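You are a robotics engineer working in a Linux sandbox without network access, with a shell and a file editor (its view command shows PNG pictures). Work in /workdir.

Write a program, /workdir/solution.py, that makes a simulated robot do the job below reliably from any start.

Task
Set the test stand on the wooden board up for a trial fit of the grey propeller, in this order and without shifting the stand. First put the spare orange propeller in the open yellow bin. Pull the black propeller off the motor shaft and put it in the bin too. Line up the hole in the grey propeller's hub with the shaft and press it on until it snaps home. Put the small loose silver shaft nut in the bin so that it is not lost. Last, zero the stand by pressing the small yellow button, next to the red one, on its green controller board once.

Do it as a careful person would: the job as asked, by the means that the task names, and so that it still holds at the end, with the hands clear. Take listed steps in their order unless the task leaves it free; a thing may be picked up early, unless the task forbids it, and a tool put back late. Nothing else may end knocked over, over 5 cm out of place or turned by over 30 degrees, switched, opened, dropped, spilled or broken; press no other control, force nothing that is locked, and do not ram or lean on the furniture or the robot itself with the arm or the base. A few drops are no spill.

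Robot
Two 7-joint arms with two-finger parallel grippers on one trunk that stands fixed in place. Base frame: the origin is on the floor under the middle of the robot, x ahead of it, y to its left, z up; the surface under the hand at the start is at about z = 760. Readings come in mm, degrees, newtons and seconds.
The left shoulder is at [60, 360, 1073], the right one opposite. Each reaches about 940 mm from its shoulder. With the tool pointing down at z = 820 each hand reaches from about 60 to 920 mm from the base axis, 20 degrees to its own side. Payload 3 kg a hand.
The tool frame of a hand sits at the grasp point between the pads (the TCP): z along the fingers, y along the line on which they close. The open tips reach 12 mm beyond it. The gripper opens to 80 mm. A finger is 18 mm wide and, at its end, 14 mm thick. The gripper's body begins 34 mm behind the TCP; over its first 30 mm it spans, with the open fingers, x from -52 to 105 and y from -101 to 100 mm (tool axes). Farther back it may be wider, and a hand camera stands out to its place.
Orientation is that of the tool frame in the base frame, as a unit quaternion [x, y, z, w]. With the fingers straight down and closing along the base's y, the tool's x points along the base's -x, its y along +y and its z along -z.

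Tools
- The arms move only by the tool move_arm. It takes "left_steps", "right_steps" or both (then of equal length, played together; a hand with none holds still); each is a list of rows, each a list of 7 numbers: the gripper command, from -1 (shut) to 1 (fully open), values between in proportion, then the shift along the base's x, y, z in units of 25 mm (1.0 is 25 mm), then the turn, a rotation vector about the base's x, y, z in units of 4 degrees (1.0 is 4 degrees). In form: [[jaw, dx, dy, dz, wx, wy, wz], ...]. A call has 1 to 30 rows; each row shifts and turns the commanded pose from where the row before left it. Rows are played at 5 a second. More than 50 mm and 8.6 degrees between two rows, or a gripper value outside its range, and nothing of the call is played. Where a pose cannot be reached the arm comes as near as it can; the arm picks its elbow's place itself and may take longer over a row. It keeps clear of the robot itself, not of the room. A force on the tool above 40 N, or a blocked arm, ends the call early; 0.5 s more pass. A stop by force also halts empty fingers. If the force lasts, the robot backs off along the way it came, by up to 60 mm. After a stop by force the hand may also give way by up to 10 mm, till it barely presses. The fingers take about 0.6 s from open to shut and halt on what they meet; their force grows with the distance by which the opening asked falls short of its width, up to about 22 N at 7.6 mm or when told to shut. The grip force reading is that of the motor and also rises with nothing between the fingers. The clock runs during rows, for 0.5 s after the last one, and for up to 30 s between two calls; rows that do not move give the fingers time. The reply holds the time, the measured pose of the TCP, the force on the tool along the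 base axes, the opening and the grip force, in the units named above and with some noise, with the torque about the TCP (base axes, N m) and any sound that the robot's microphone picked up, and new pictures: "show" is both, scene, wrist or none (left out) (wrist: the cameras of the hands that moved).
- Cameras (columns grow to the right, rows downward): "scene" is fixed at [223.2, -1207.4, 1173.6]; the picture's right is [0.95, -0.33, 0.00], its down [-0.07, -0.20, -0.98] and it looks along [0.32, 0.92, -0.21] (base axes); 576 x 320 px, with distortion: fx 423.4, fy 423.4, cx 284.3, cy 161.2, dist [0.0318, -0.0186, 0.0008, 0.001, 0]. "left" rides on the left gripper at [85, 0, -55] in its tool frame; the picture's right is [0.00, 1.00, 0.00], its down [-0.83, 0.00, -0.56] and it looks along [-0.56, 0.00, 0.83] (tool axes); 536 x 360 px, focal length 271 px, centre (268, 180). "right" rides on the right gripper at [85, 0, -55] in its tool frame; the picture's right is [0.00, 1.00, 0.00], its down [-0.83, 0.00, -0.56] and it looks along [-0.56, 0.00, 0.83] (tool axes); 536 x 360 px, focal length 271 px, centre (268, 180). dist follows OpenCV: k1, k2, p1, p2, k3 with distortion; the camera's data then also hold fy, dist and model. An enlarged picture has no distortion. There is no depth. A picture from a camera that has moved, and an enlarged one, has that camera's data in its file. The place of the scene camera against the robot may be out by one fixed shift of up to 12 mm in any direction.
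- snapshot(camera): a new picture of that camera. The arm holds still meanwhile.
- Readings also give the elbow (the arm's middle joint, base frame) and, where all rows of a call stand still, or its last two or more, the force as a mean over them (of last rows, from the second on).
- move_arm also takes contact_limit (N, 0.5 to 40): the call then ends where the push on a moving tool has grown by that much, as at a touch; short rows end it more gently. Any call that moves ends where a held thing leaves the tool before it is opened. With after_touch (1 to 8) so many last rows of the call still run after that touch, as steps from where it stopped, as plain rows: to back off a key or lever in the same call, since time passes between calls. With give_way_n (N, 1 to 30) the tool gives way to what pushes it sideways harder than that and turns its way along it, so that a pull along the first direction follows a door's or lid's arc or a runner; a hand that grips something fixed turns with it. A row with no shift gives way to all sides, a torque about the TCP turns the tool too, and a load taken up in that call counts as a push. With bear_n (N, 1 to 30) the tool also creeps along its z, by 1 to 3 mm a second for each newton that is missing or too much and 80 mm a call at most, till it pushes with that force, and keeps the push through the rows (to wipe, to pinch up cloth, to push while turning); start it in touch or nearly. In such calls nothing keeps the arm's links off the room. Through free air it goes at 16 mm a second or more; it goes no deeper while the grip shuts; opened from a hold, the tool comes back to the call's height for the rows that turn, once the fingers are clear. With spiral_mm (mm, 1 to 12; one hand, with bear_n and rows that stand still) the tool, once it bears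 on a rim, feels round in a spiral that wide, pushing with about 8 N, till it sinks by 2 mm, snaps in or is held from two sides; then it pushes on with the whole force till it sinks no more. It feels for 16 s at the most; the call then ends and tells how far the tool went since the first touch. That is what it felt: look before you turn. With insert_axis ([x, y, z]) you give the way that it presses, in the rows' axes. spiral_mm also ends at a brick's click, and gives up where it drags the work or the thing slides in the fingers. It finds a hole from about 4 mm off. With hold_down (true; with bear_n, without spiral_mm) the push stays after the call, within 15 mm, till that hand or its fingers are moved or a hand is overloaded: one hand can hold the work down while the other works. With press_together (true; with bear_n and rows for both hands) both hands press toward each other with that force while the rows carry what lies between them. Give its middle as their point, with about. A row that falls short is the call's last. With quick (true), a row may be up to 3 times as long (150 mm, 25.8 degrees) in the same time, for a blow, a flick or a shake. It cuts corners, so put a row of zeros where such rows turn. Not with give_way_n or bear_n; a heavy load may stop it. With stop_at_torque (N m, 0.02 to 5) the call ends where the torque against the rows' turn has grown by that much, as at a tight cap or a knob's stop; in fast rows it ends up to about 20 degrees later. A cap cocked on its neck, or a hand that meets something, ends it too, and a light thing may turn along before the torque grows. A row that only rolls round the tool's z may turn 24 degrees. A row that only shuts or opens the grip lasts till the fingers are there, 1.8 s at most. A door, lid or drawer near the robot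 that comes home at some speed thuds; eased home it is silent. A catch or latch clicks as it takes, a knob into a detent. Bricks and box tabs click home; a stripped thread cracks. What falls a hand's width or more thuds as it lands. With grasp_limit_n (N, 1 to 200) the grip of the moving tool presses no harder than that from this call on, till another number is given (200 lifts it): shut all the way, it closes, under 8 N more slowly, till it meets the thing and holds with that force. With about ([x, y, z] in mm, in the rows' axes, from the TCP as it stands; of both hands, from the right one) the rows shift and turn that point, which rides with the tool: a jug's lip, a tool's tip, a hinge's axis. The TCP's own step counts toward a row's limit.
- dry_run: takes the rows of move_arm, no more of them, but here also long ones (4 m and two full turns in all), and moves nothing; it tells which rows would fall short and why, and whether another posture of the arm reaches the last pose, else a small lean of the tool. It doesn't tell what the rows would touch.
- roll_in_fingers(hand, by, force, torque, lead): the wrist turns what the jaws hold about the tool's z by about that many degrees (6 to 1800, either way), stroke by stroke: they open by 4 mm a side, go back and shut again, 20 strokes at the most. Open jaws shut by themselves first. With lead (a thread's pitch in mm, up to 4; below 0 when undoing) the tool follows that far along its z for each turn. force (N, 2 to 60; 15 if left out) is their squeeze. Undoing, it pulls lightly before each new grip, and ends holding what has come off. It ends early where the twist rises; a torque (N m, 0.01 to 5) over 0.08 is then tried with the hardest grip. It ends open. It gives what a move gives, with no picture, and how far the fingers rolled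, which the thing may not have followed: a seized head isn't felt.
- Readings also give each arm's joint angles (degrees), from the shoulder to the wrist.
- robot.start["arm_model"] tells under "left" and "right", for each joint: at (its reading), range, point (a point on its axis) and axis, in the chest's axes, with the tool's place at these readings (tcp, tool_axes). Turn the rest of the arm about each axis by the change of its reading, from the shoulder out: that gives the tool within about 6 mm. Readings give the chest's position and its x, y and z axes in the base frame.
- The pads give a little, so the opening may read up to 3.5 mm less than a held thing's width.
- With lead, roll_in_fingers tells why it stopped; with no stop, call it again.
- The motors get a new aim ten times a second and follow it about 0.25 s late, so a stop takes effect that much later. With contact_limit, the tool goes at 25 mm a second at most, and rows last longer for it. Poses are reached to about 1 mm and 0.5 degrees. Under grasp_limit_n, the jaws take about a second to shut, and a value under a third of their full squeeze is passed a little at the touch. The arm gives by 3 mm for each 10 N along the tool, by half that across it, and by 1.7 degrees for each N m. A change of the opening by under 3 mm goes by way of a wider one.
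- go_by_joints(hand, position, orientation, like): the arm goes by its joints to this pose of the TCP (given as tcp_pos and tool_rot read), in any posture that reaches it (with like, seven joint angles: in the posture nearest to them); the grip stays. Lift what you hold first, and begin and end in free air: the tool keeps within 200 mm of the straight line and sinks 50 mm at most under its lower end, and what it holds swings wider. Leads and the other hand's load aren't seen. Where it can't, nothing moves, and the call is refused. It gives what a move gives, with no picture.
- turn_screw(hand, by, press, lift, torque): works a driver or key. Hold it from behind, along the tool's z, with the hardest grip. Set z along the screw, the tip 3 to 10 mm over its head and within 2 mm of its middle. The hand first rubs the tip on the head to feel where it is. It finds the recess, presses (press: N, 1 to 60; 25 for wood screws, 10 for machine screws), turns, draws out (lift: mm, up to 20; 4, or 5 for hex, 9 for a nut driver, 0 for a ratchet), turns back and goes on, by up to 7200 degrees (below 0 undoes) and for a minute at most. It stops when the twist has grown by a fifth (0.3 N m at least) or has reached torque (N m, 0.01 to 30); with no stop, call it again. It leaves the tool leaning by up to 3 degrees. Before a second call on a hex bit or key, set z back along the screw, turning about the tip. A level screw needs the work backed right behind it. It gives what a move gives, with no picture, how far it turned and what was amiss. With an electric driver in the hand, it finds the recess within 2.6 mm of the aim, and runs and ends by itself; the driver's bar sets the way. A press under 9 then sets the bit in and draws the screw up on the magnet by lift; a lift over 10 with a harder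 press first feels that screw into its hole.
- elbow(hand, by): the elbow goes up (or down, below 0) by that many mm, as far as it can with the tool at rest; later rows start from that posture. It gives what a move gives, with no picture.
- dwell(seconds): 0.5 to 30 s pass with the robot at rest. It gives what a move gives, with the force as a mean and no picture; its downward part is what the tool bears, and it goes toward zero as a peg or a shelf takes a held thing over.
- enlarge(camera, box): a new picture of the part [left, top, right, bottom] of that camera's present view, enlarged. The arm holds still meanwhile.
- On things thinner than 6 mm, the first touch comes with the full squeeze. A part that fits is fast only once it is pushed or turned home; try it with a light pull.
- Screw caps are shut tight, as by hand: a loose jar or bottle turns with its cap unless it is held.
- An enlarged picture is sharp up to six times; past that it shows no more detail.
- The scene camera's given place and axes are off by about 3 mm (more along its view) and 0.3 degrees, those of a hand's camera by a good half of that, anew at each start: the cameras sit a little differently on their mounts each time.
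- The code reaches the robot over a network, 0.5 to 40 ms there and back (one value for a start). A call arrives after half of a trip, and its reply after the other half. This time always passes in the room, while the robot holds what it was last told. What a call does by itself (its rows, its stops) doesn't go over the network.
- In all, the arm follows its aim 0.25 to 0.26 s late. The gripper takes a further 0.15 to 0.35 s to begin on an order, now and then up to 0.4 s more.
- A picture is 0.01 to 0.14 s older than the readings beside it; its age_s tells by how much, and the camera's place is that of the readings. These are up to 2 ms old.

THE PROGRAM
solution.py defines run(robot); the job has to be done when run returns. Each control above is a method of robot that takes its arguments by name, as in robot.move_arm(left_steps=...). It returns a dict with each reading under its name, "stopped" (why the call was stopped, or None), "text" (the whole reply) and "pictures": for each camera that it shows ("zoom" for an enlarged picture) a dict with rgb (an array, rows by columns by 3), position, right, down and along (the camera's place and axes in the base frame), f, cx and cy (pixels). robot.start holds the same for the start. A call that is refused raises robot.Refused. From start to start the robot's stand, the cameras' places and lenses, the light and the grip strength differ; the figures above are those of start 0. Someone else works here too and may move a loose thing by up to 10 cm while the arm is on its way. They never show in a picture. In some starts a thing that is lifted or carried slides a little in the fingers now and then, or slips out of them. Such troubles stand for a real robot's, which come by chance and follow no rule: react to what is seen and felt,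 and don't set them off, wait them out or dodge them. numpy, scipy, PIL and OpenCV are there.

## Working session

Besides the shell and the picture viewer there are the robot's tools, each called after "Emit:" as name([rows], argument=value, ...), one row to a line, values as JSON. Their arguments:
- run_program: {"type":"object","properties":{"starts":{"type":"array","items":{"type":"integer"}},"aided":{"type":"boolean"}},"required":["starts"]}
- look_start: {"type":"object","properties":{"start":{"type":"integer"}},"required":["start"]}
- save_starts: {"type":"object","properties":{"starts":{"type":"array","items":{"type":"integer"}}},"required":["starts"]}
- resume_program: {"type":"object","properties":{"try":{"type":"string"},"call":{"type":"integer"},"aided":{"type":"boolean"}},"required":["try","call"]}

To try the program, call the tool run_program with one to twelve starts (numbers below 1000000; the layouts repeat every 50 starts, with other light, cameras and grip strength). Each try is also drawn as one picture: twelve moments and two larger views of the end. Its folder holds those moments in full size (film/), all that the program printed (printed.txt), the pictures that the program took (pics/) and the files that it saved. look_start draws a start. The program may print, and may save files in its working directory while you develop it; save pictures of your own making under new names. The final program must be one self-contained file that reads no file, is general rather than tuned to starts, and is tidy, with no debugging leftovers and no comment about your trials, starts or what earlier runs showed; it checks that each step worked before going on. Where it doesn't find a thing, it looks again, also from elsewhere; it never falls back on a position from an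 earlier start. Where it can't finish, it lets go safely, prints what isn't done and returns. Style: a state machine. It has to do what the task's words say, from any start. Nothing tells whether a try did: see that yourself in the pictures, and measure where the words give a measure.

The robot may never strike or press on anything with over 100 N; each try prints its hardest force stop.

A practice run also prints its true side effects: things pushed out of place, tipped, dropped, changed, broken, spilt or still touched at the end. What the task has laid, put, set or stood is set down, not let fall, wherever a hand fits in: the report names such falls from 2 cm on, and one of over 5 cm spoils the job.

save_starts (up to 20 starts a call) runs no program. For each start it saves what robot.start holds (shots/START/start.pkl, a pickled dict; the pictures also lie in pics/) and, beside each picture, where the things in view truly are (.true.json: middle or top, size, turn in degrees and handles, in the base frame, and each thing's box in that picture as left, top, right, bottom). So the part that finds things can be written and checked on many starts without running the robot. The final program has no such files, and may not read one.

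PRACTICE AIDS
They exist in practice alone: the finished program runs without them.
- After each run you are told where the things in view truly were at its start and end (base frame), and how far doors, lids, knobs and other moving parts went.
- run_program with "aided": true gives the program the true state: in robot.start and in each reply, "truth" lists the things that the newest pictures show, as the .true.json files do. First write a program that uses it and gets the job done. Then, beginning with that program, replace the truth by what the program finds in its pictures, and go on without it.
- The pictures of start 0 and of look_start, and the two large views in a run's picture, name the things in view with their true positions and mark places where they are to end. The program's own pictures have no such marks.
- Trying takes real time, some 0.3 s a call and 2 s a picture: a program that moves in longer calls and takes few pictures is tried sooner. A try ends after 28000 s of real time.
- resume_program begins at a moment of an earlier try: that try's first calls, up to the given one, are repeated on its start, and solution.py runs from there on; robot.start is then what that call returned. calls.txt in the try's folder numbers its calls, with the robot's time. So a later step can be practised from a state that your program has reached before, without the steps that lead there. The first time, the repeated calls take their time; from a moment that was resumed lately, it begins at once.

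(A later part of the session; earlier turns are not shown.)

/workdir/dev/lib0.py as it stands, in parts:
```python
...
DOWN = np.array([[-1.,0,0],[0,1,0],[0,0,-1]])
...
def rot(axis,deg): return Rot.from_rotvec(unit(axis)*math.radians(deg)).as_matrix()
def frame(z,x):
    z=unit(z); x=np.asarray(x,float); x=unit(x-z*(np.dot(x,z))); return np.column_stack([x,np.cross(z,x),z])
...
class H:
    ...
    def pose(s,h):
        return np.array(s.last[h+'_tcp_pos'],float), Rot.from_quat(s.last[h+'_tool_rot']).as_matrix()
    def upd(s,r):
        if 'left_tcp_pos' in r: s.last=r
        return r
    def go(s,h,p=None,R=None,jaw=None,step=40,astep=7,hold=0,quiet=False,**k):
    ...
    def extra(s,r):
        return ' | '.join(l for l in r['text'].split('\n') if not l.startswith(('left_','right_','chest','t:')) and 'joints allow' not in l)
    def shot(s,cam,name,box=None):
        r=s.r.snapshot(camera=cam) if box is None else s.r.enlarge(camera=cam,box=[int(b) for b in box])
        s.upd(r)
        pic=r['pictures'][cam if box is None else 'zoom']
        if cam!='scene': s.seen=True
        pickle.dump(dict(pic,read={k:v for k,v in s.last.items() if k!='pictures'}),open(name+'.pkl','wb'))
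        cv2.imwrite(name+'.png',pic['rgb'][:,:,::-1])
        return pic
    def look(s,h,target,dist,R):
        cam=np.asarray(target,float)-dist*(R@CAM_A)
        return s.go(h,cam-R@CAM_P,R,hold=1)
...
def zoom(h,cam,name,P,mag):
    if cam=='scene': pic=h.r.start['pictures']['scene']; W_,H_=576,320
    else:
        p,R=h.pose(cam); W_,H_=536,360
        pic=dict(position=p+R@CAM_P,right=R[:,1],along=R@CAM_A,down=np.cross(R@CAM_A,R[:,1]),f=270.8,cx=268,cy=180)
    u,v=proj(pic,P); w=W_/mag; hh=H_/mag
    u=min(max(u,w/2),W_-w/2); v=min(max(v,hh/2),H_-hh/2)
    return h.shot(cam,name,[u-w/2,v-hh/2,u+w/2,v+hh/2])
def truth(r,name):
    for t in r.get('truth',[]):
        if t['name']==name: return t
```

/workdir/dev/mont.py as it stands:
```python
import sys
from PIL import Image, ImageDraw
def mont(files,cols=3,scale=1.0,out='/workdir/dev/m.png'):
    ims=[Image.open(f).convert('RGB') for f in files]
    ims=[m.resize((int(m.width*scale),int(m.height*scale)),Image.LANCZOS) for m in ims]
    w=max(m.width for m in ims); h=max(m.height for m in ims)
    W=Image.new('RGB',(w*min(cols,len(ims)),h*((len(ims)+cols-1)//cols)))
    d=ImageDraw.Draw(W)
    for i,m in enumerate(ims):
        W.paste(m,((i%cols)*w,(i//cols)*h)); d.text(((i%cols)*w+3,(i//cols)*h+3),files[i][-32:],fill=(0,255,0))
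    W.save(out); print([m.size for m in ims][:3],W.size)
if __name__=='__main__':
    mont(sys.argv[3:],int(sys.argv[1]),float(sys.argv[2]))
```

Emit:
run_program(starts=[0], aided=true)

```text
start 0: the program ran to its end; ended at 62 s after 34 calls; force stops 1, the hardest at 40 N; side effects: prop was dropped, not set down; orange propeller was let fall 4 cm into its place; black propeller was let fall 9 cm into its place; picture: runs/009_start0/film.png
truly, at the start (base frame, mm): orange propeller middle [550.0, -270.0, 765.0], turned -90.0 degrees; parts bin middle [550.0, 180.0, 822.0], turned -90.0 degrees; motor bell middle [827.0, -113.0, 874.0], turned to 0.0 degrees (shut 0.0, open 360.0); black propeller middle [811.0, -97.0, 874.0], turned -134.0 degrees; spinner nut middle [643.0, -170.0, 765.0], turned -90.0 degrees; grey propeller middle [580.0, -50.0, 765.0], turned 0.0 degrees; pliers middle [785.0, 217.0, 768.0], turned -8.0 degrees; marker pen middle [460.0, -450.0, 769.0], turned -90.0 degrees
truly, at the end (base frame, mm): orange propeller middle [570.0, 170.0, 769.0], turned -171.0 degrees; parts bin middle [550.0, 180.0, 822.0], turned -90.0 degrees; motor bell middle [827.0, -113.0, 874.0], turned to -0.1 degrees (shut 0.0, open 360.0); black propeller middle [547.0, 146.0, 769.0], turned 125.0 degrees; spinner nut middle [643.0, -170.0, 765.0], turned -90.0 degrees; pliers middle [785.0, 217.0, 768.0], turned -8.0 degrees; grey propeller middle [580.0, -50.0, 765.0], turned 0.0 degrees; plug adapter middle [781.0, 347.0, 764.0], turned -75.0 degrees; marker pen middle [460.0, -450.0, 769.0], turned -90.0 degrees; cross screwdriver middle [920.0, 413.0, 775.0], turned 3.0 degrees
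truly, parts that move: motor bell turns from 0 (shut) to 360 (open) degrees: 0 at the start, -0.1 to 0 on the way, -0.1 at the end
15 F [0.8, 0.0, 0.1] w 32.1 0.2 J [ 20   1  -4 113   0  66 -27] stop  stops so far: 1, the hardest at 40 N
go left [769.4 -54.7 955.5] err [-2.1  0.2 -3.2] 0.12 F [-0.4, -0.7, -0.1] w 32.1 0.1 J [ 12  47  20  81  84  32 -68] stop  stops so far: 1, the hardest at 40 N
go left [776.6 -61.6 875.5] err [-3.8 -0.6 -4.7] 0.2 F [0.1, -1.2, -1.2] w 32.1 0.1 J [ 12  58  21  74  86  31 -74] stop  stops so far: 1, the hardest at 40 N
go left [805.3 -89.4 875.5] err [-2.9 -1.2 -2.4] 0.12 F [-1.1, 1.0, -1.0] w 32.1 0.0 J [ 18  65  17  60  79  32 -64] stop  stops so far: 1, the hardest at 40 N
go left [805.3 -89.4 875.5] err [-3.1 -1.3 -2.2] 0.12 F [-0.2, -0.3, 1.3] w 13.6 22.3 J [ 18  65  17  60  79  32 -64] stop  stops so far: 1, the hardest at 40 N
go left [783.8 -68.6 875.5] err [-2.3 -1.9 -3.3] 0.12 F [0.2, 0.5, 0.9] w 13.6 22.5 J [ 14  60  20  71  84  31 -71] stop  heard: pop | stops so far: 1, the hardest at 40 N
go left [ 769.4  -54.7 1025.5] err [-8.1 -1.3 -3.4] 0.12 F [0.5, -0.6, -1.1] w 13.6 22.4 J [ 11  40  20  84  80  32 -60] stop  stops so far: 1, the hardest at 40 N
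go left [ 490.  165. 1030.] err [ 0.  -0.2 -1.7] 0.28 F [-0.1, 0.1, -0.4] w 13.6 22.4 J [  4 -20  19 156 -39  11  59] stop  stops so far: 1, the hardest at 40 N
go left [480. 165. 900.] err [-1.6 -2.8 -1.9] 0.16 F [0.1, 0.5, 0.0] w 13.6 21.8 J [-71 -30  95 159 -38 -18  73] stop  stops so far: 1, the hardest at 40 N
go left [480. 165. 850.] err [-2.4 -3.2 19.8] 0.2 F [0.0, 0.4, 0.8] w 13.6 21.7 J [-78 -36 103 158 -37 -24  77] stop stopped in row 15 (left hand): the force on the tool changed by as much as was asked; the commanded pose now lies on the row's line, as far along as the tool got stops so far: 1, the hardest at 40 N | stopped in row 15 (left hand): the force on the tool changed by as much as was asked; the commanded pose now lies on the row's line, as far along as the tool got
{'name': 'black propeller', 'centre': [488.0, 162.0, 868.0], 'size': [159.0, 154.0, 9.0], 'yaw': -109.0, 'tilt': 71, 'foot_top_z': [762.0, 974.0]}
go left [477.6 161.8 869.8] err [ 0.  -0.1 -0.1] 0.16 F [-0.5, 0.8, 0.2] w 32.4 0.0 J [-78 -36 103 158 -37 -24  77] stop  stops so far: 1, the hardest at 40 N
go left [ 600.  180. 1000.] err [ 0.5 -0.3  2. ] 0.26 F [0.2, 0.0, -0.7] w 32.4 0.0 J [-114  -12  131  119   11   53   11] stop  stops so far: 1, the hardest at 40 N
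{'name': 'black propeller', 'centre': [547.0, 146.0, 769.0], 'size': [159.0, 154.0, 9.0], 'yaw': 125.0, 'tilt': 180, 'foot_top_z': [764.0, 773.0]}
```

```bash
cd /workdir/runs/009_start0; cut -c1-250 printed.txt | head -18; python3 ../../dev/mont.py 3 0.9 o1z.png o1.png o2b.png o4.png s1.png k4.png
```

```text
go left [ 450.  420. 1150.] err [-2.7 -1.4 -3.6] 0.26 F [-0.2, -0.1, 0.2] w 80.2 0.1 J [  5 -31 -12 137  -6  73  -3] stop  
go right [ 550.  -202.4  854.2] err [-0.2  2.3  2.5] 0.33 F [-0.4, 0.0, -0.4] w 36.4 0.0 J [ 14  17   5 132 -19  37 -56] stop  
go right [ 550.  -202.4  784.2] err [-0.3  0.9  1.1] 0.26 F [-0.5, 0.6, 0.3] w 36.4 0.1 J [ 16  27   3 130 -23  28 -51] stop  
go right [ 550.  -202.4  770.2] err [0.  0.  3.5] 0.26 F [0.8, -0.5, -0.7] w 36.4 0.0 J [ 16  28   2 130 -24  27 -51] stop stopped in row 7 (right hand): the force on the tool changed by as much as was asked; the commanded pose now lies on the row's 
go right [ 550.  -202.4  772.7] err [-0.2 -0.2  0.9] 0.42 F [1.6, -1.8, 2.7] w 36.1 0.1 J [ 16  28   2 130 -24  27 -50] stop  
go right [ 550.  -202.4  772.7] err [-4.3  2.  10.2] 0.49 F [-5.3, 0.8, 7.4] w 3.0 20.5 J [ 16  27   3 130 -23  28 -50] stop stopped in row 1 (right hand): the force on the tool passed its limit at 40 N (the readings are from after the stop); the com
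go right [ 550. -200. 1000.] err [-2.6  2.3 -0.1] 0.38 F [0.6, 0.0, -1.3] w 0.7 22.2 J [ 13   1   8 128 -11  55 -62] stop  stops so far: 1, the hardest at 40 N
{'name': 'orange propeller', 'centre': [548.0, -266.0, 985.0], 'size': [178.0, 21.0, 10.0], 'yaw': -89.0, 'tilt': 72, 'foot_top_z': [973.0, 996.0]}
go right [ 615.  200. 1000.] err [-1.4 -0.2 -1.1] 0.43 F [0.5, -0.9, -1.6] w 0.8 22.6 J [ 47  40   2  74 -23  52  60] stop  stops so far: 1, the hardest at 40 N
go right [615. 200. 885.] err [ 0.  -1.9  0.4] 0.37 F [0.1, -0.2, -0.1] w 0.7 22.1 J [ 47  49   0  77 -25  42  64] stop  stops so far: 1, the hardest at 40 N
go right [615. 200. 840.] err [-1.3 -0.9 19.9] 0.37 F [-0.3, -0.3, 0.0] w 0.8 22.1 J [ 48  51   0  76 -26  40  65] stop stopped in row 14 (right hand): the force on the tool changed by as much as was asked; the commanded pose now lies on the row's li
go right [613.7 199.1 860.9] err [-0.6 -0.1  1. ] 0.27 F [0.2, -0.5, 0.2] w 0.8 22.1 J [ 47  51   0  77 -25  39  65] stop  stops so far: 1, the hardest at 40 N
{'name': 'orange propeller', 'centre': [562.0, 197.0, 813.0], 'size': [178.0, 21.0, 10.0], 'yaw': -179.0, 'tilt': 75, 'foot_top_z': [757.0, 869.0]}
go right [613.7 199.1 860.9] err [-0.3 -0.4  1. ] 0.27 F [-0.4, 0.1, -0.8] w 32.0 0.0 J [ 47  51   0  77 -25  39  65] stop  stops so far: 1, the hardest at 40 N
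go right [ 600.  180. 1000.] err [ 3.6 -1.   2.5] 0.43 F [0.2, 0.0, -0.1] w 32.0 0.0 J [38 46 11 60 -8 74 48] stop  stops so far: 1, the hardest at 40 N
{'name': 'orange propeller', 'centre': [573.0, 162.0, 769.0], 'size': [178.0, 21.0, 10.0], 'yaw': -174.0, 'tilt': 175, 'foot_top_z': [761.0, 776.0]}
go right [ 450. -350. 1100.] err [-0.3 -1.4  0.3] 0.38 F [0.8, -0.6, -0.1] w 32.0 0.0 J [  9 -30  -7 144  -4  66   5] stop  stops so far: 1, the hardest at 40 N
go left [ 600.  200. 1100.] err [-1.6  0.7 -1.2] 0.15 F [0.8, 0.0, 0.1] w 32.1 0.2 J [ 20   1  -4 113   0  66 -27] stop  stops so far: 1, the hardest at 40 N
[(482, 324), (482, 324), (482, 324)] (1554, 648)
```

View /workdir/dev/m.png

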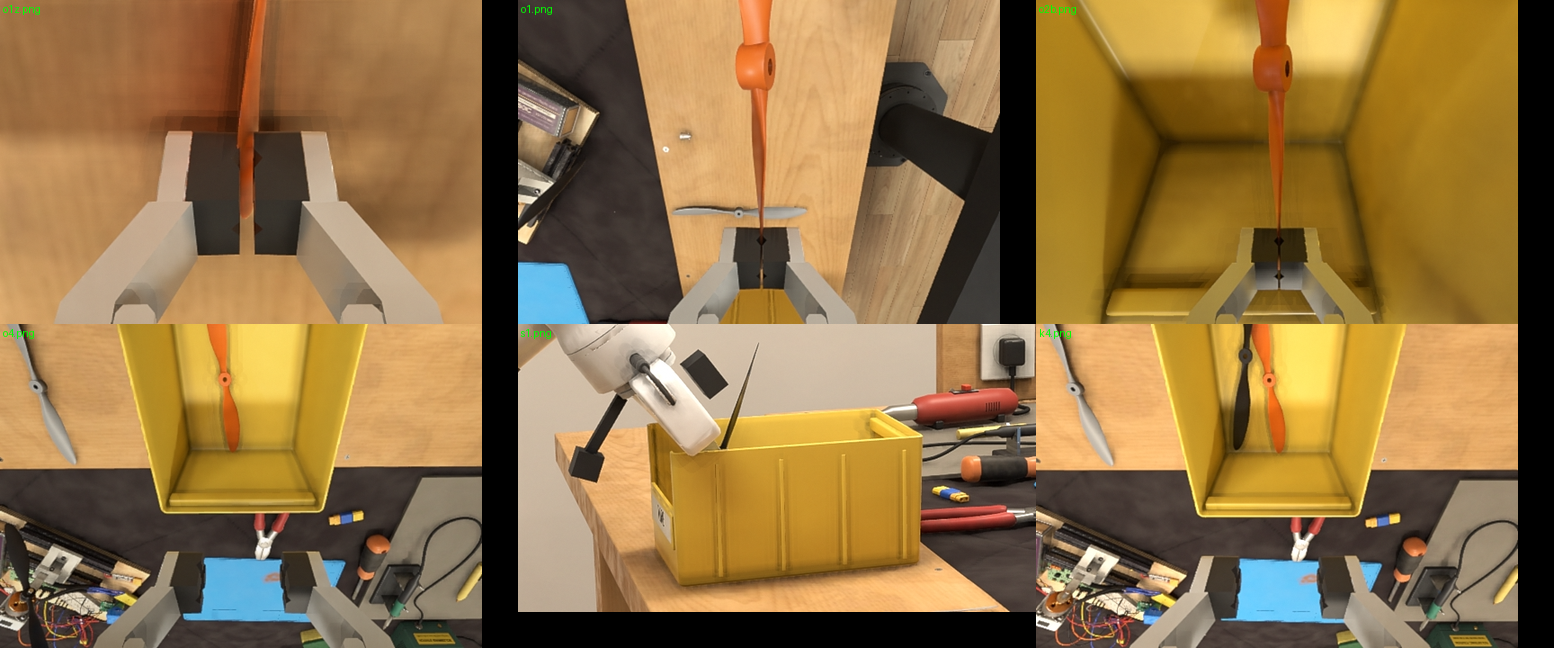

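```bash
cd /workdir; cat > dev/e7.py <<'E'
C=np.array([811.3,-97.3,874.]); a=np.array([math.cos(math.radians(136)),math.sin(math.radians(136)),0]); n=np.array([a[1],-a[0],0])
b=n*math.cos(math.radians(44))+np.array([0,0,1])*math.sin(math.radians(44))
th=math.radians(35)
RS=frame(-a*math.cos(th)-b*math.sin(th),-b)
G=np.array([-6.25,0,9.3])
def fine(h,hand,p,R=None,tol=.5,n=5,**k):
    h.go(hand,p,R,hold=1,quiet=True,**k)
    for i in range(n):
        e=p-h.pose(hand)[0]
        if np.linalg.norm(e)<tol: break
        h.go(hand,h.cmd[hand][0]+e*(1 if np.linalg.norm(e)>1.5 else .5),quiet=True)
    print('fine',i,p,h.pose(hand)[0]-p,h.cmd[hand][0]-p)
def run(robot):
    h=H(robot)
    R=RS
    P=C+1.5*a-R@G
    h.go('left',[600,200,1100],rot([0,0,1],-44)@DOWN,jaw=-0.2)
    h.go('left',P+50*a+[0,0,80],R)
    h.go('left',P+40*a,R,hold=2)
    zoom(h,'left','k0z',C,4)
    h.go('left',P+10*a,R,step=8)
    fine(h,'left',P,R,step=5)
    zoom(h,'left','k1z',C,4)
    h.go('left',jaw=-1,hold=4)
    zoom(h,'left','k2z',C,4)
    h.go('left',h.cmd['left'][0]+a*30,step=3,hold=1)
    h.go('left',P+a*50+[0,0,150])
    R=rot([0,0,1],0)@rot([0,1,0],35)@DOWN
    h.go('left',[560,350,1000],R,hold=1)
    h.go('left',[560,350,790],R,hold=1)
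    h.go('left',[560,350,770],R,step=2,contact_limit=3)
    h.go('left',jaw=-0.2,hold=3)
    h.go('left',[560,350,1000],R)
    h.go('left',P+50*a+[0,0,120],RS)
    h.go('left',P+40*a,RS,hold=2)
    zoom(h,'left','s0z',C,4)
    h.go('left',P+50*a+[0,0,120],RS)
    Pg=np.array([580,-50,764.5])-R@G
    h.go('left',Pg+[0,0,150],R,hold=1)
    fine(h,'left',Pg+[0,0,12],R)
    zoom(h,'left','g0z',[580,-50,764.5],4)
    h.go('left',h.cmd['left'][0]+[0,0,-16],R,step=2,contact_limit=3)
    fine(h,'left',np.array([Pg[0],Pg[1],h.pose('left')[0][2]+.9]),R)
    h.go('left',jaw=-1,hold=4)
    zoom(h,'left','g1z',h.pose('left')[0],4)
    h.go('left',Pg+[0,0,200],R,hold=1)
    zoom(h,'left','g2z',h.pose('left')[0],4); h.shot('left','g2')
    print(truth(h.last,'grey propeller'),h.pose('left'))
    h.go('left',P+50*a+[0,0,120],RS)
    h.go('left',P+40*a,RS,hold=1)
    fine(h,'left',P+20*a,RS,step=8)
    zoom(h,'left','i0z',h.pose('left')[0],4)
    h.look('right',[811,-97,860],330,rot([0,0,1],46)@rot([0,1,0],-35)@DOWN)
    zoom(h,'right','i0r',C+8*a,6)
    print(truth(h.last,'grey propeller'))
    for i in range(14):
        h.go('left',h.cmd['left'][0]-1.6*a,hold=2,quiet=True); r=h.last
        print(i,np.round((h.pose('left')[0]-P)@np.column_stack([a,b,RS[:,1]]),2),np.round(np.array(r['left_contact_force'])@np.column_stack([a,b,RS[:,1]]),1),r['left_gripper_width'],h.extra(r))
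        if np.array(r['left_contact_force'])@a>8: break
    zoom(h,'left','i1z',h.pose('left')[0],4)
    zoom(h,'right','i1r',C+8*a,6)
    print(truth(h.last,'grey propeller'),truth(h.last,'motor bell'))
E
cat dev/lib0.py dev/e7.py > solution.py
```

```text
(no output)
```

Emit:
run_program(starts=[0], aided=true)

```text
start 0: the program ran to its end; ended at 72 s after 60 calls; force stops 0; side effects: prop grey is still touched; picture: runs/010_start0/film.png
truly, at the start (base frame, mm): orange propeller middle [550.0, -270.0, 765.0], turned -90.0 degrees; parts bin middle [550.0, 180.0, 822.0], turned -90.0 degrees; motor bell middle [827.0, -113.0, 874.0], turned to 0.0 degrees (shut 0.0, open 360.0); black propeller middle [811.0, -97.0, 874.0], turned -134.0 degrees; spinner nut middle [643.0, -170.0, 765.0], turned -90.0 degrees; grey propeller middle [580.0, -50.0, 765.0], turned 0.0 degrees; pliers middle [785.0, 217.0, 768.0], turned -8.0 degrees; marker pen middle [460.0, -450.0, 769.0], turned -90.0 degrees
truly, at the end (base frame, mm): orange propeller middle [550.0, -270.0, 765.0], turned -90.0 degrees; parts bin middle [549.0, 172.0, 822.0], turned -92.0 degrees; motor bell middle [829.0, -114.0, 874.0], turned to -1.3 degrees (shut 0.0, open 360.0); spinner nut middle [643.0, -170.0, 765.0], turned -90.0 degrees; grey propeller middle [802.0, -86.0, 875.0], turned 46.0 degrees; motor wire middle [931.0, -70.0, 792.0]; taped harness middle [933.0, -91.0, 794.0]; thrust stand middle [919.0, -167.0, 825.0], turned -90.0 degrees; sleeved power module middle [926.0, -40.0, 773.0], turned 161.0 degrees; big battery middle [832.0, -231.0, 781.0], turned 148.0 degrees; jumper wire middle [962.0, -153.0, 824.0]; controller board middle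 [907.0, -199.0, 784.0], turned -29.0 degrees; jumper wire middle [969.0, -150.0, 819.0]; jumper wire middle [975.0, -149.0, 831.0]; jumper wire middle [968.0, -146.0, 796.0]; jumper wire middle [971.0, -192.0, 832.0]
truly, parts that move: motor bell turns from 0 (shut) to 360 (open) degrees: 0 at the start, -1.3 to 0 on the way, -1.3 at the end
5 -2.1] 0.16 F [0.6, -0.2, 0.1] w 32.7 0.1 J [  5  44  29  84  76  29 -63] stop  
go left [580.2 -50.  925.7] err [-0.7  1.4 -2.1] 0.27 F [0.0, -0.2, 0.0] w 32.7 0.1 J [32 50  0 63 18 97 30] stop  
fine 4 [580.21 -50.   787.7 ] [-1.11 -0.4   1.3 ] [-1.35 -0.75  3.36]
go left [578.9 -50.8 775.1] err [0.6 0.6 0.1] 0.31 F [0.2, -0.7, 0.0] w 32.7 0.0 J [32 64  1 61 18 86 27] stop stopped in row 8 (left hand): the force on the tool changed by as much as was asked; the commanded pose now lies on the row's line, as far along as the tool got stopped in row 8 (left hand): the force on the tool changed by as much as was asked; the commanded pose now lies on the row's line, as far along as the tool got
fine 4 [580.21 -50.   776.1 ] [ 0.29 -0.2   0.1 ] [ 0.78 -0.2   0.5 ]
go left [581.  -50.2 776.6] err [-1.4 -0.2 -0.2] 0.26 F [0.1, -0.8, 0.2] w 13.2 21.7 J [32 64  1 60 17 86 27] stop  
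go left [580.2 -50.  975.7] err [-3.6  1.6  3. ] 0.27 F [-0.8, -0.1, -0.2] w 13.2 21.3 J [ 31  47   2  60  17 102  32] stop  
{'name': 'grey propeller', 'centre': [577.0, -48.0, 968.0], 'size': [203.0, 19.0, 9.0], 'yaw': 0.0, 'tilt': 0, 'foot_top_z': [963.0, 972.0]} (array([576.6, -48.4, 978.7]), array([[-0.82,  0.  , -0.57],
       [ 0.  ,  1.  ,  0.  ],
       [ 0.57,  0.  , -0.82]]))
go left [766.3 -53.6 994.1] err [-2.8 -0.7 -0.3] 0.32 F [0.1, 0.5, -0.6] w 13.2 21.7 J [  4  45  31  84  75  27 -62] stop  
go left [773.5 -60.6 874.1] err [ 1.3 -0.3 -0.5] 0.43 F [0.8, 0.0, 0.5] w 13.2 21.7 J [  6  60  32  75  77  26 -72] stop  
fine 1 [787.88 -74.47 874.15] [ 0.02 -0.23 -0.35] [-0.01  0.11  0.27]
go right [ 667.  -246.1  980.9] err [ 0.   0.  -1.2] 0.32 F [-1.5, 0.1, -0.1] w 80.0 0.0 J [ 13  11  -2 126  57  24 -85] stop  
{'name': 'grey propeller', 'centre': [796.0, -82.0, 875.0], 'size': [203.0, 19.0, 9.0], 'yaw': 46.0, 'tilt': 90, 'foot_top_z': [797.0, 952.0]}
0 [19.2  -0.44 -0.49] [-0.5 -0.1 -0.2] 13.2 
1 [17.09 -1.11 -0.87] [-0.3  0.4 -0.2] 13.2 
2 [16.31 -0.84 -0.46] [ 0.3 -0.4  0.2] 13.2 
3 [14.94  0.12  0.04] [ 0.5 -0.1  0. ] 13.2 
4 [14.87  0.2   0.26] [ 7.4 -1.3 -0.9] 13.2 
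5 [13.66  0.51  0.42] [ 7.6  0.2 -0.6] 13.2 
6 [12.59  0.78  0.82] [ 8.8  0.1 -0.3] 13.2 
{'name': 'grey propeller', 'centre': [802.0, -86.0, 875.0], 'size': [203.0, 19.0, 9.0], 'yaw': 46.0, 'tilt': 90, 'foot_top_z': [797.0, 952.0]} {'name': 'motor bell', 'centre': [829.0, -114.0, 874.0], 'moves': 'turns', 'axis': [-0.72, 0.69, 0.0], 'pivot': [843.0, -127.0, 874.0], 'now': -1.3, 'shut_open': [0.0, 360.0]}
```

```bash
cd /workdir/runs/010_start0; cut -c1-170 printed.txt | head -22; python3 ../../dev/mont.py 3 1 k0z.png k2z.png s0z.png g1z.png i0z.png i0r.png i1z.png i1r.png film/11_*.png
```

```text
go left [ 600.  200. 1100.] err [-1.3 -1.1 -0.6] 0.12 F [-0.3, -0.2, 0.1] w 32.1 0.0 J [ 14   1   3 113   0  66 -27] stop  
go left [766.3 -53.6 954.1] err [-0.8 -0.1 -1.4] 0.31 F [0.2, 0.2, -0.3] w 32.1 0.0 J [  6  49  29  82  77  28 -66] stop  
go left [773.5 -60.6 874.1] err [-1.  -0.3 -0. ] 0.31 F [1.0, -0.5, 0.1] w 32.1 0.1 J [  7  59  29  75  78  27 -72] stop  
go left [795.1 -81.4 874.1] err [ 0.  -0.2  0.1] 0.31 F [0.1, -0.6, 0.3] w 32.1 0.0 J [ 12  64  26  65  73  29 -65] stop  
fine 4 [802.27 -88.36 874.15] [-0.57 -0.34  0.75] [0.06 0.26 0.35]
go left [802.3 -88.1 874.5] err [-0.8 -0.7 -0.2] 0.31 F [-0.6, 0.8, 0.8] w 13.2 22.7 J [ 13  66  25  61  71  29 -62] stop  
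go left [780.7 -67.3 874.5] err [-0.  -0.3 -1.7] 0.17 F [-0.2, 0.1, 0.2] w 13.2 22.3 J [  8  61  29  72  76  27 -70] stop  heard: pop
go left [ 766.3  -53.6 1024.1] err [ 3.5 -0.9 -1.2] 0.29 F [-0.2, -0.1, -0.3] w 13.2 21.3 J [  7  42  26  82  74  30 -57] stop  
go left [ 560.  350. 1000.] err [ 0.2 -2.3 -1.5] 0.18 F [-0.2, -0.5, 0.1] w 13.2 21.9 J [  4  18  -3 103   1  94   0] stop  
go left [560. 350. 790.] err [-2.4  0.1 -0.1] 0.14 F [0.3, 0.1, 0.7] w 13.2 22.0 J [  4  37  -3 108   2  70   0] stop  
go left [560. 350. 770.] err [-0.2 -0.6  6.8] 0.12 F [0.2, 0.0, -1.0] w 13.2 22.6 J [  5  39  -4 107   3  69  -1] stop stopped in row 9 (left hand): the force on the tool
go left [559.8 349.4 776.8] err [0.1 0.  0.1] 0.11 F [0.8, 0.1, -0.4] w 32.7 0.1 J [  5  39  -4 107   3  69  -1] stop  
go left [ 560.  350. 1000.] err [-2.2  1.  -0.9] 0.26 F [-0.1, 0.1, -1.8] w 32.7 0.1 J [  5  18  -4 104   2  94   0] stop  
go left [766.3 -53.6 994.1] err [-0.4  1.5  0.4] 0.19 F [0.0, 0.4, -0.1] w 32.7 0.0 J [  5  45  30  83  75  28 -62] stop  
go left [773.5 -60.6 874.1] err [ 1.5  3.3 -0.9] 0.19 F [0.5, -0.3, 0.2] w 32.7 0.0 J [  7  59  29  75  79  28 -73] stop  
go left [766.3 -53.6 994.1] err [-5.   2.5 -2.1] 0.16 F [0.6, -0.2, 0.1] w 32.7 0.1 J [  5  44  29  84  76  29 -63] stop  
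go left [580.2 -50.  925.7] err [-0.7  1.4 -2.1] 0.27 F [0.0, -0.2, 0.0] w 32.7 0.1 J [32 50  0 63 18 97 30] stop  
fine 4 [580.21 -50.   787.7 ] [-1.11 -0.4   1.3 ] [-1.35 -0.75  3.36]
go left [578.9 -50.8 775.1] err [0.6 0.6 0.1] 0.31 F [0.2, -0.7, 0.0] w 32.7 0.0 J [32 64  1 61 18 86 27] stop stopped in row 8 (left hand): the force on the tool changed
fine 4 [580.21 -50.   776.1 ] [ 0.29 -0.2   0.1 ] [ 0.78 -0.2   0.5 ]
go left [581.  -50.2 776.6] err [-1.4 -0.2 -0.2] 0.26 F [0.1, -0.8, 0.2] w 13.2 21.7 J [32 64  1 60 17 86 27] stop  
go left [580.2 -50.  975.7] err [-3.6  1.6  3. ] 0.27 F [-0.8, -0.1, -0.2] w 13.2 21.3 J [ 31  47   2  60  17 102  32] stop  
[(536, 360), (536, 360), (536, 360)] (1920, 1200)
```

View /workdir/dev/m.png

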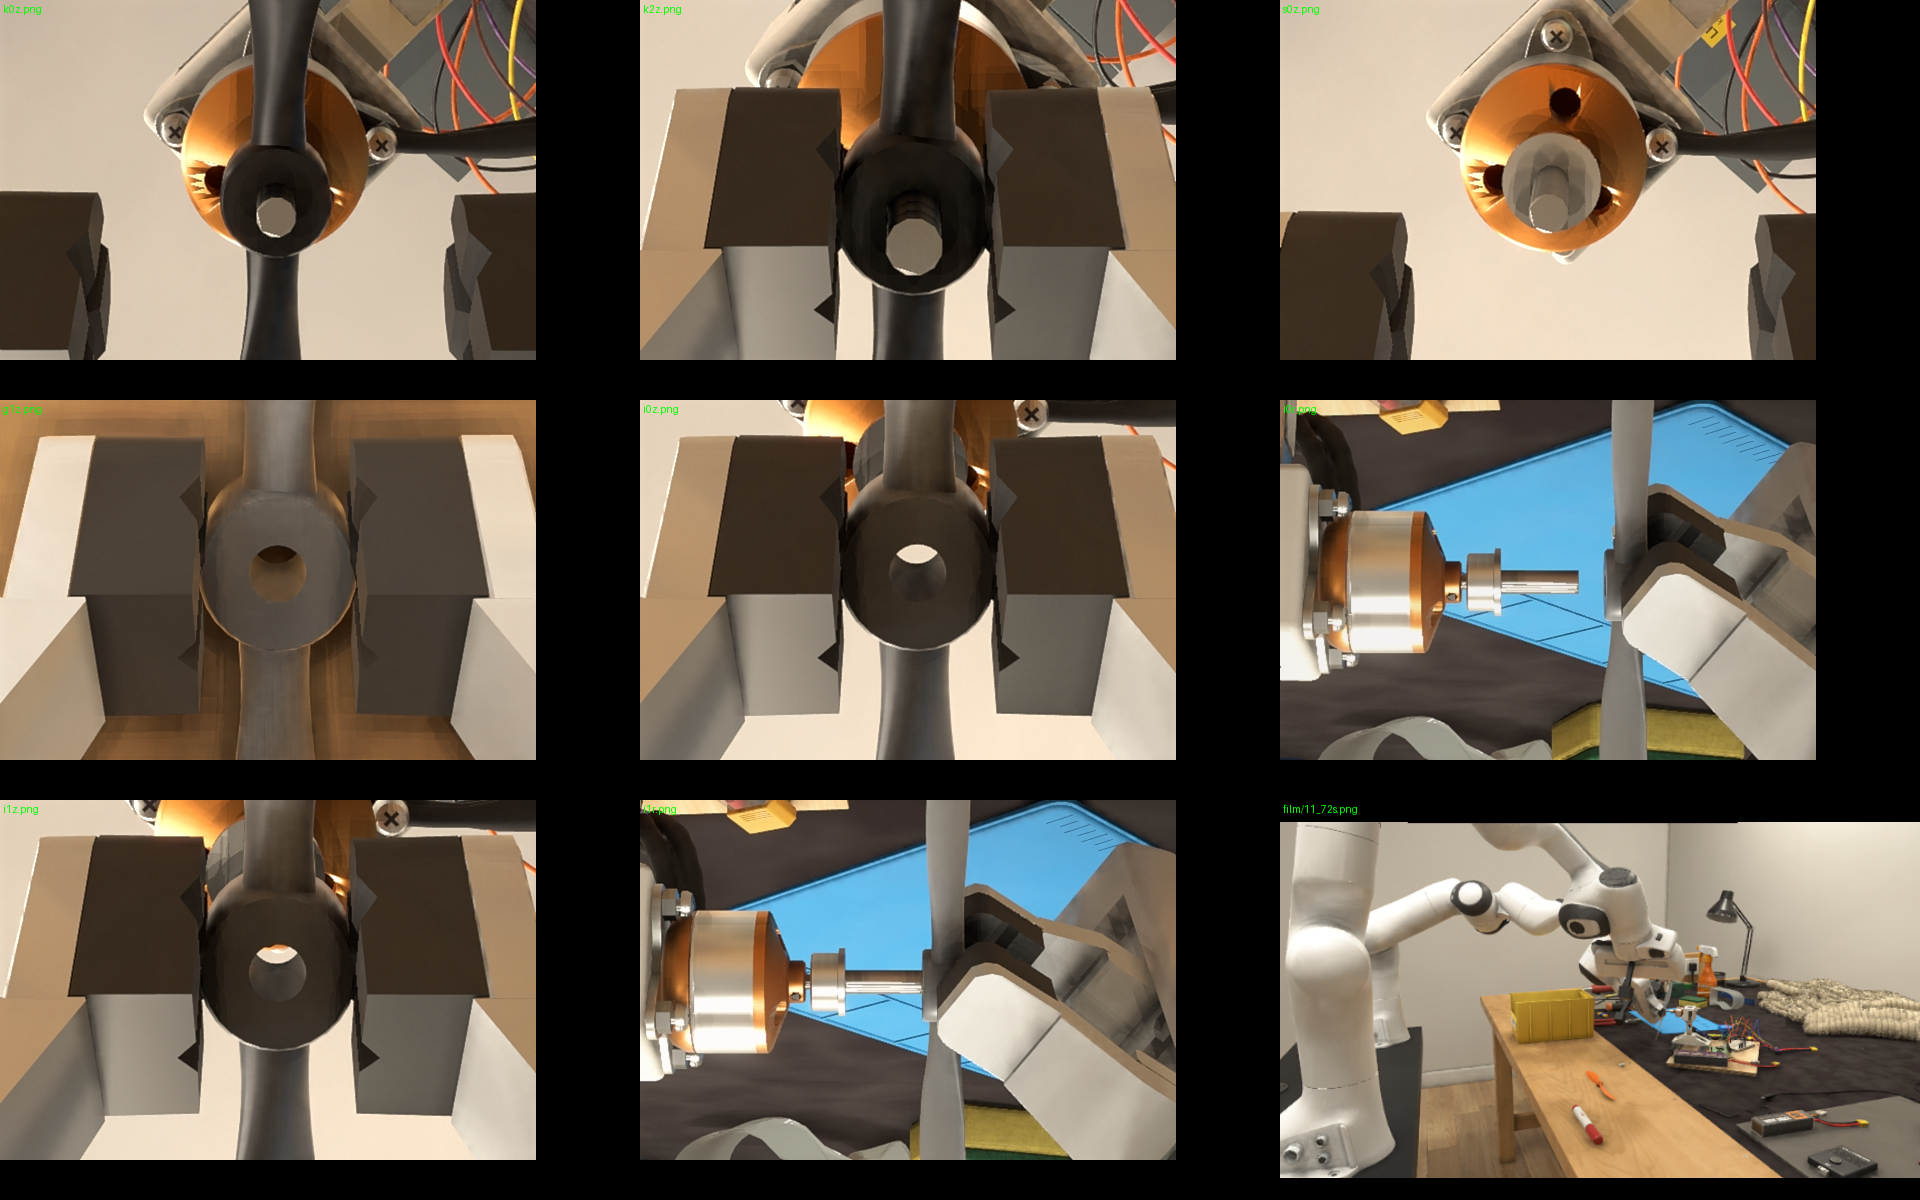

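```bash
cd /workdir; tail -14 runs/010_start0/calls.txt; cat > dev/e8.py <<'E'
C=np.array([811.3,-97.3,874.]); a=np.array([math.cos(math.radians(136)),math.sin(math.radians(136)),0]); n=np.array([a[1],-a[0],0])
b=n*math.cos(math.radians(44))+np.array([0,0,1])*math.sin(math.radians(44))
th=math.radians(35)
RS=frame(-a*math.cos(th)-b*math.sin(th),-b)
G=np.array([-6.25,0,9.3])
P=C+1.5*a-RS@G
M=np.column_stack([a,b,RS[:,1]])
def st(h,tag):
    r=h.last
    print(tag,r['t'],np.round((h.pose('left')[0]-P)@M,2),np.round(np.array(r['left_contact_force'])@M,1),r['left_gripper_width'],h.extra(r))
def run(robot):
    h=H(robot)
    st(h,'start')
    h.go('left',P+17*a,RS,hold=1,quiet=True); st(h,'near')
    r=h.upd(robot.move_arm(left_steps=[[-1,0,0,0,0,0,0]]*5,bear_n=4,spiral_mm=2,insert_axis=[float(x) for x in -a]))
    st(h,'spiral')
    zoom(h,'left','i1z',h.pose('left')[0],4)
    zoom(h,'right','i1r',C+8*a,6)
    print(truth(h.last,'grey propeller'),truth(h.last,'motor bell'))
    h.cmd['left']=h.pose('left')
    for i in range(8):
        h.go('left',h.cmd['left'][0]-.7*a,hold=2,quiet=True); st(h,i)
        if np.array(h.last['left_contact_force'])@a>6.5: break
    zoom(h,'right','i2r',C+8*a,6)
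    print(truth(h.last,'grey propeller'),truth(h.last,'motor bell'))
E
cat dev/lib0.py dev/e8.py > solution.py
```

```text
47 60.8 s move_arm
48 61.5 s move_arm
49 61.5 s enlarge
50 64.1 s move_arm
51 64.1 s enlarge
52 65.3 s move_arm
53 66.4 s move_arm
54 67.6 s move_arm
55 68.7 s move_arm
56 69.8 s move_arm
57 71.0 s move_arm
58 72.1 s move_arm
59 72.1 s enlarge
60 72.2 s enlarge
```

Emit:
resume_program(try="runs/010_start0", call=51, aided=true)

```text
start 0: the program ran to its end; ended at 71 s after 8 calls; force stops 2, the hardest at 40 N; side effects: rotor is still touched; prop was dropped, not set down; black propeller was let fall 7 cm into its place; picture: runs/011_start0/film.png
truly, at the start (base frame, mm): orange propeller middle [550.0, -270.0, 765.0], turned -90.0 degrees; parts bin middle [550.0, 180.0, 822.0], turned -90.0 degrees; motor bell middle [827.0, -113.0, 874.0], turned to 0.0 degrees (shut 0.0, open 360.0); black propeller middle [811.0, -97.0, 874.0], turned -134.0 degrees; spinner nut middle [643.0, -170.0, 765.0], turned -90.0 degrees; grey propeller middle [580.0, -50.0, 765.0], turned 0.0 degrees; pliers middle [785.0, 217.0, 768.0], turned -8.0 degrees; marker pen middle [460.0, -450.0, 769.0], turned -90.0 degrees
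truly, at the end (base frame, mm): orange propeller middle [550.0, -270.0, 765.0], turned -90.0 degrees; parts bin middle [549.0, 176.0, 822.0], turned -90.0 degrees; motor bell middle [827.0, -113.0, 874.0], turned to -0.5 degrees (shut 0.0, open 360.0); black propeller middle [558.0, 350.0, 765.0], turned -137.0 degrees; spinner nut middle [643.0, -170.0, 765.0], turned -90.0 degrees; motor wire middle [930.0, -72.0, 795.0]; taped harness middle [931.0, -89.0, 794.0]; motor wire middle [930.0, -68.0, 792.0]; motor wire middle [933.0, -76.0, 796.0]; thrust stand middle [917.0, -166.0, 825.0], turned -90.0 degrees; sleeved power module middle [924.0, -38.0, 773.0], turned 161.0 degrees; big battery middle [830.0, -230.0, 781.0], turned 148.0 degrees; jumper wire middle [961.0, -152.0, 824.0]; controller board middle [905.0, -197.0, 784.0], turned -29.0 degrees; jumper wire middle [968.0, -149.0, 819.0]; jumper wire middle [974.0, -147.0, 830.0]
truly, parts that move: motor bell turns from 0 (shut) to 360 (open) degrees: 0 at the start, -0.5 to 0 on the way, -0.5 at the end
start 62.6 [ 21.33  55.21 -59.08] [ 0.8  0.3 -1. ] 0.0 5.96 times; it has an f, cx and cy of its own
near 64.0 [17.59 -1.75 -0.09] [-0.4  0.2  0.3] 0.0 stops so far: 1, the hardest at 40 N
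spiral 67.2 [13.91 -2.38  0.27] [-0.5  0.3  0.4] 14.3 the left tool went since the first touch: [-0.1, -0.5, -0.8] | stops so far: 2, the hardest at 40 N | stopped in row 5 (left hand): the force on the tool passed its limit at 40 N (the readings are from after the stop); the commanded pose is now the measured one
None {'name': 'motor bell', 'centre': [827.0, -113.0, 874.0], 'moves': 'turns', 'axis': [-0.72, 0.69, 0.0], 'pivot': [841.0, -126.0, 874.0], 'now': -0.5, 'shut_open': [0.0, 360.0]}
0 68.4 [13.92 -2.62 -0.1 ] [-0.   0.4  0.2] 0.1 stops so far: 2, the hardest at 40 N
1 69.6 [13.92 -2.62 -0.1 ] [ 3.3 -0.5 -0. ] 0.1 stops so far: 2, the hardest at 40 N
2 70.7 [13.85 -2.61  0.19] [ 6.8  0.2 -0.9] 0.5 stops so far: 2, the hardest at 40 N
None {'name': 'motor bell', 'centre': [827.0, -113.0, 874.0], 'moves': 'turns', 'axis': [-0.72, 0.69, 0.0], 'pivot': [841.0, -126.0, 874.0], 'now': -0.5, 'shut_open': [0.0, 360.0]}
```

```bash
cd /workdir; head -5 runs/011_start0/calls.txt; ls -la --time-style=full-iso runs/010_start0/{solution.py,printed.txt,film.png}
```

```text
1 2.0 s move_arm
2 4.7 s move_arm
3 6.3 s move_arm
4 6.3 s enlarge
5 7.7 s move_arm
-rw-r--r-- 1 agent agent 1471724 1970-01-01 00:00:00.000000000 +0000 runs/010_start0/film.png
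-rw-r--r-- 1 agent agent    4664 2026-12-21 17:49:22.194710344 +0000 runs/010_start0/printed.txt
-rw-r--r-- 1 agent agent    6323 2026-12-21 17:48:18.785150778 +0000 runs/010_start0/solution.py
```

View /workdir/runs/011_start0/film.png

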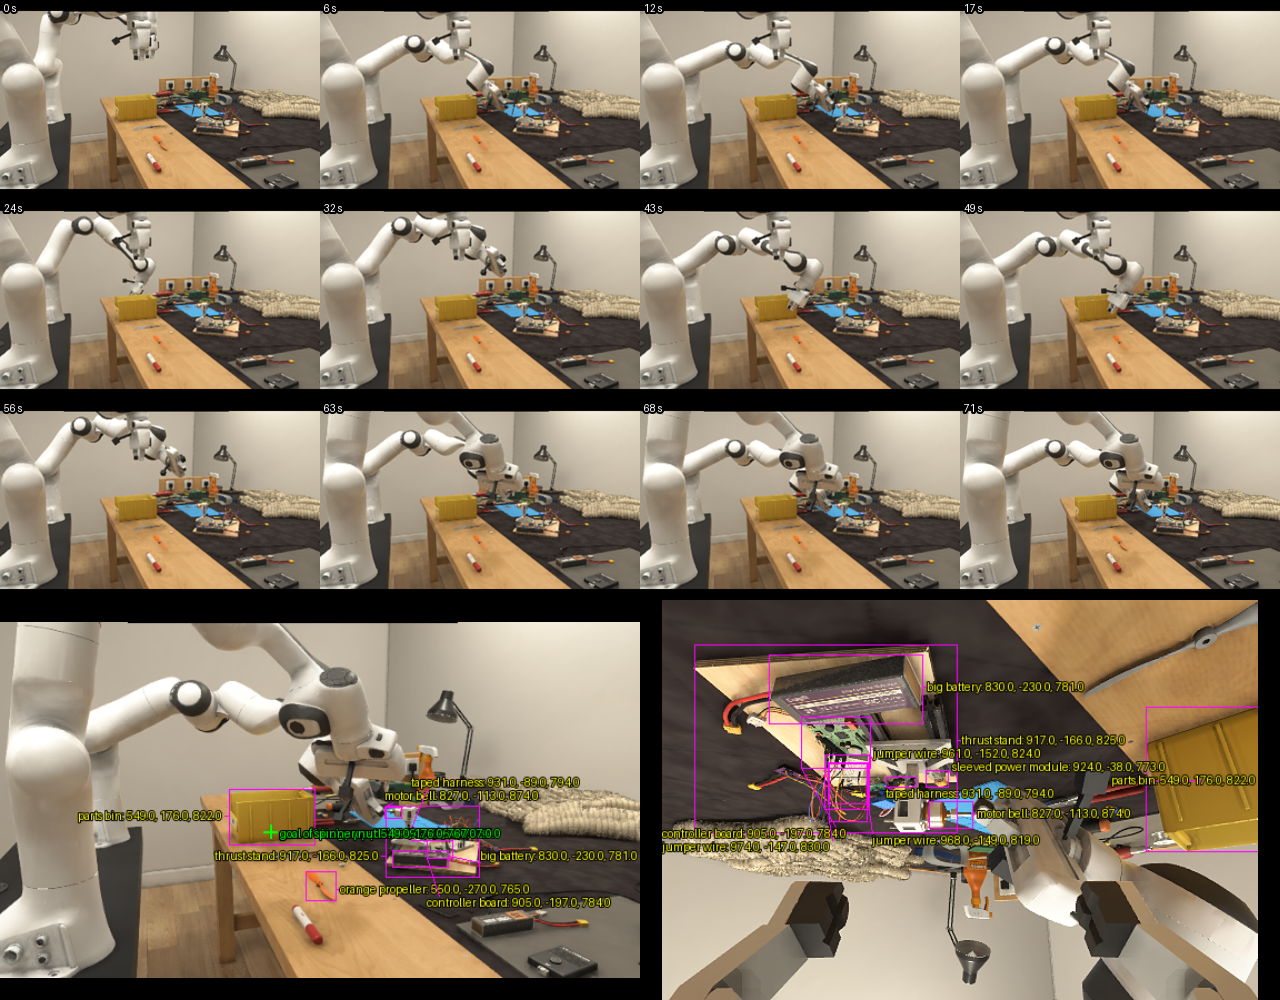

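```bash
cd /workdir; python3 - <<'E'
s=open('dev/e7.py').read()
s=s.replace('560,350','560,420')
s=s[:s.index("    for i in range(14):")]
s=s.replace("    zoom(h,'left','k0z',C,4)\n","").replace("    zoom(h,'left','k1z',C,4)\n","").replace("    zoom(h,'left','g0z',[580,-50,764.5],4)\n","")
s=s.replace("""    h.go('left',P+50*a+[0,0,120],RS)
    h.go('left',P+40*a,RS,hold=2)
    zoom(h,'left','s0z',C,4)
    h.go('left',P+50*a+[0,0,120],RS)
""","")
s=s.replace("    h.go('left',Pg+[0,0,150],R,hold=1)","    h.go('left',Pg+[0,0,220],R)")
s+='''
    M=np.column_stack([a,b,RS[:,1]])
    def st(tag):
        r=h.last
        print(tag,r['t'],np.round((h.pose('left')[0]-P)@M,2),np.round(np.array(r['left_contact_force'])@M,1),r['left_gripper_width'],h.extra(r)[:150])
    if abs(robot.start['left_tcp_pos'][0]-621.6)<1:
        h.go('left',P+17*a,RS,hold=1,quiet=True); st('near')
        r=h.upd(robot.move_arm(left_steps=[[-1,0,0,0,0,0,0]]*5,bear_n=4,spiral_mm=2,insert_axis=[float(x) for x in -a]))
        st('spiral'); print(h.extra(r))
        h.cmd['left']=h.pose('left')
    else:
        inside=False
        for db,dy in [(0,0),(-.7,0),(-.7,.7),(0,.7),(0,-.7),(-.7,-.7),(-1.4,0),(-1.4,.7),(-1.4,-.7),(.7,0),(.7,.7),(.7,-.7)]:
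            Q=P+db*b+dy*RS[:,1]
            h.go('left',Q+17*a,RS,hold=1,quiet=True)
            h.go('left',Q+12*a,RS,step=.7,contact_limit=2,quiet=True); st((db,dy))
            if (h.pose('left')[0]-P)@a<13: break
    zoom(h,'left','i1z',h.pose('left')[0],4)
    zoom(h,'right','i1r',C+8*a,6)
    print(truth(h.last,'grey propeller'),truth(h.last,'motor bell'))
    for i in range(24):
        h.go('left',h.cmd['left'][0]-.8*a,hold=2,quiet=True); st(i)
        if np.array(h.last['left_contact_force'])@a>6.5: break
    zoom(h,'right','i2r',C+8*a,6)
    print(truth(h.last,'grey propeller'),truth(h.last,'motor bell'))
'''
open('dev/e8.py','w').write(s)
E
cat dev/lib0.py dev/e8.py > solution.py
```

```text
(no output)
```

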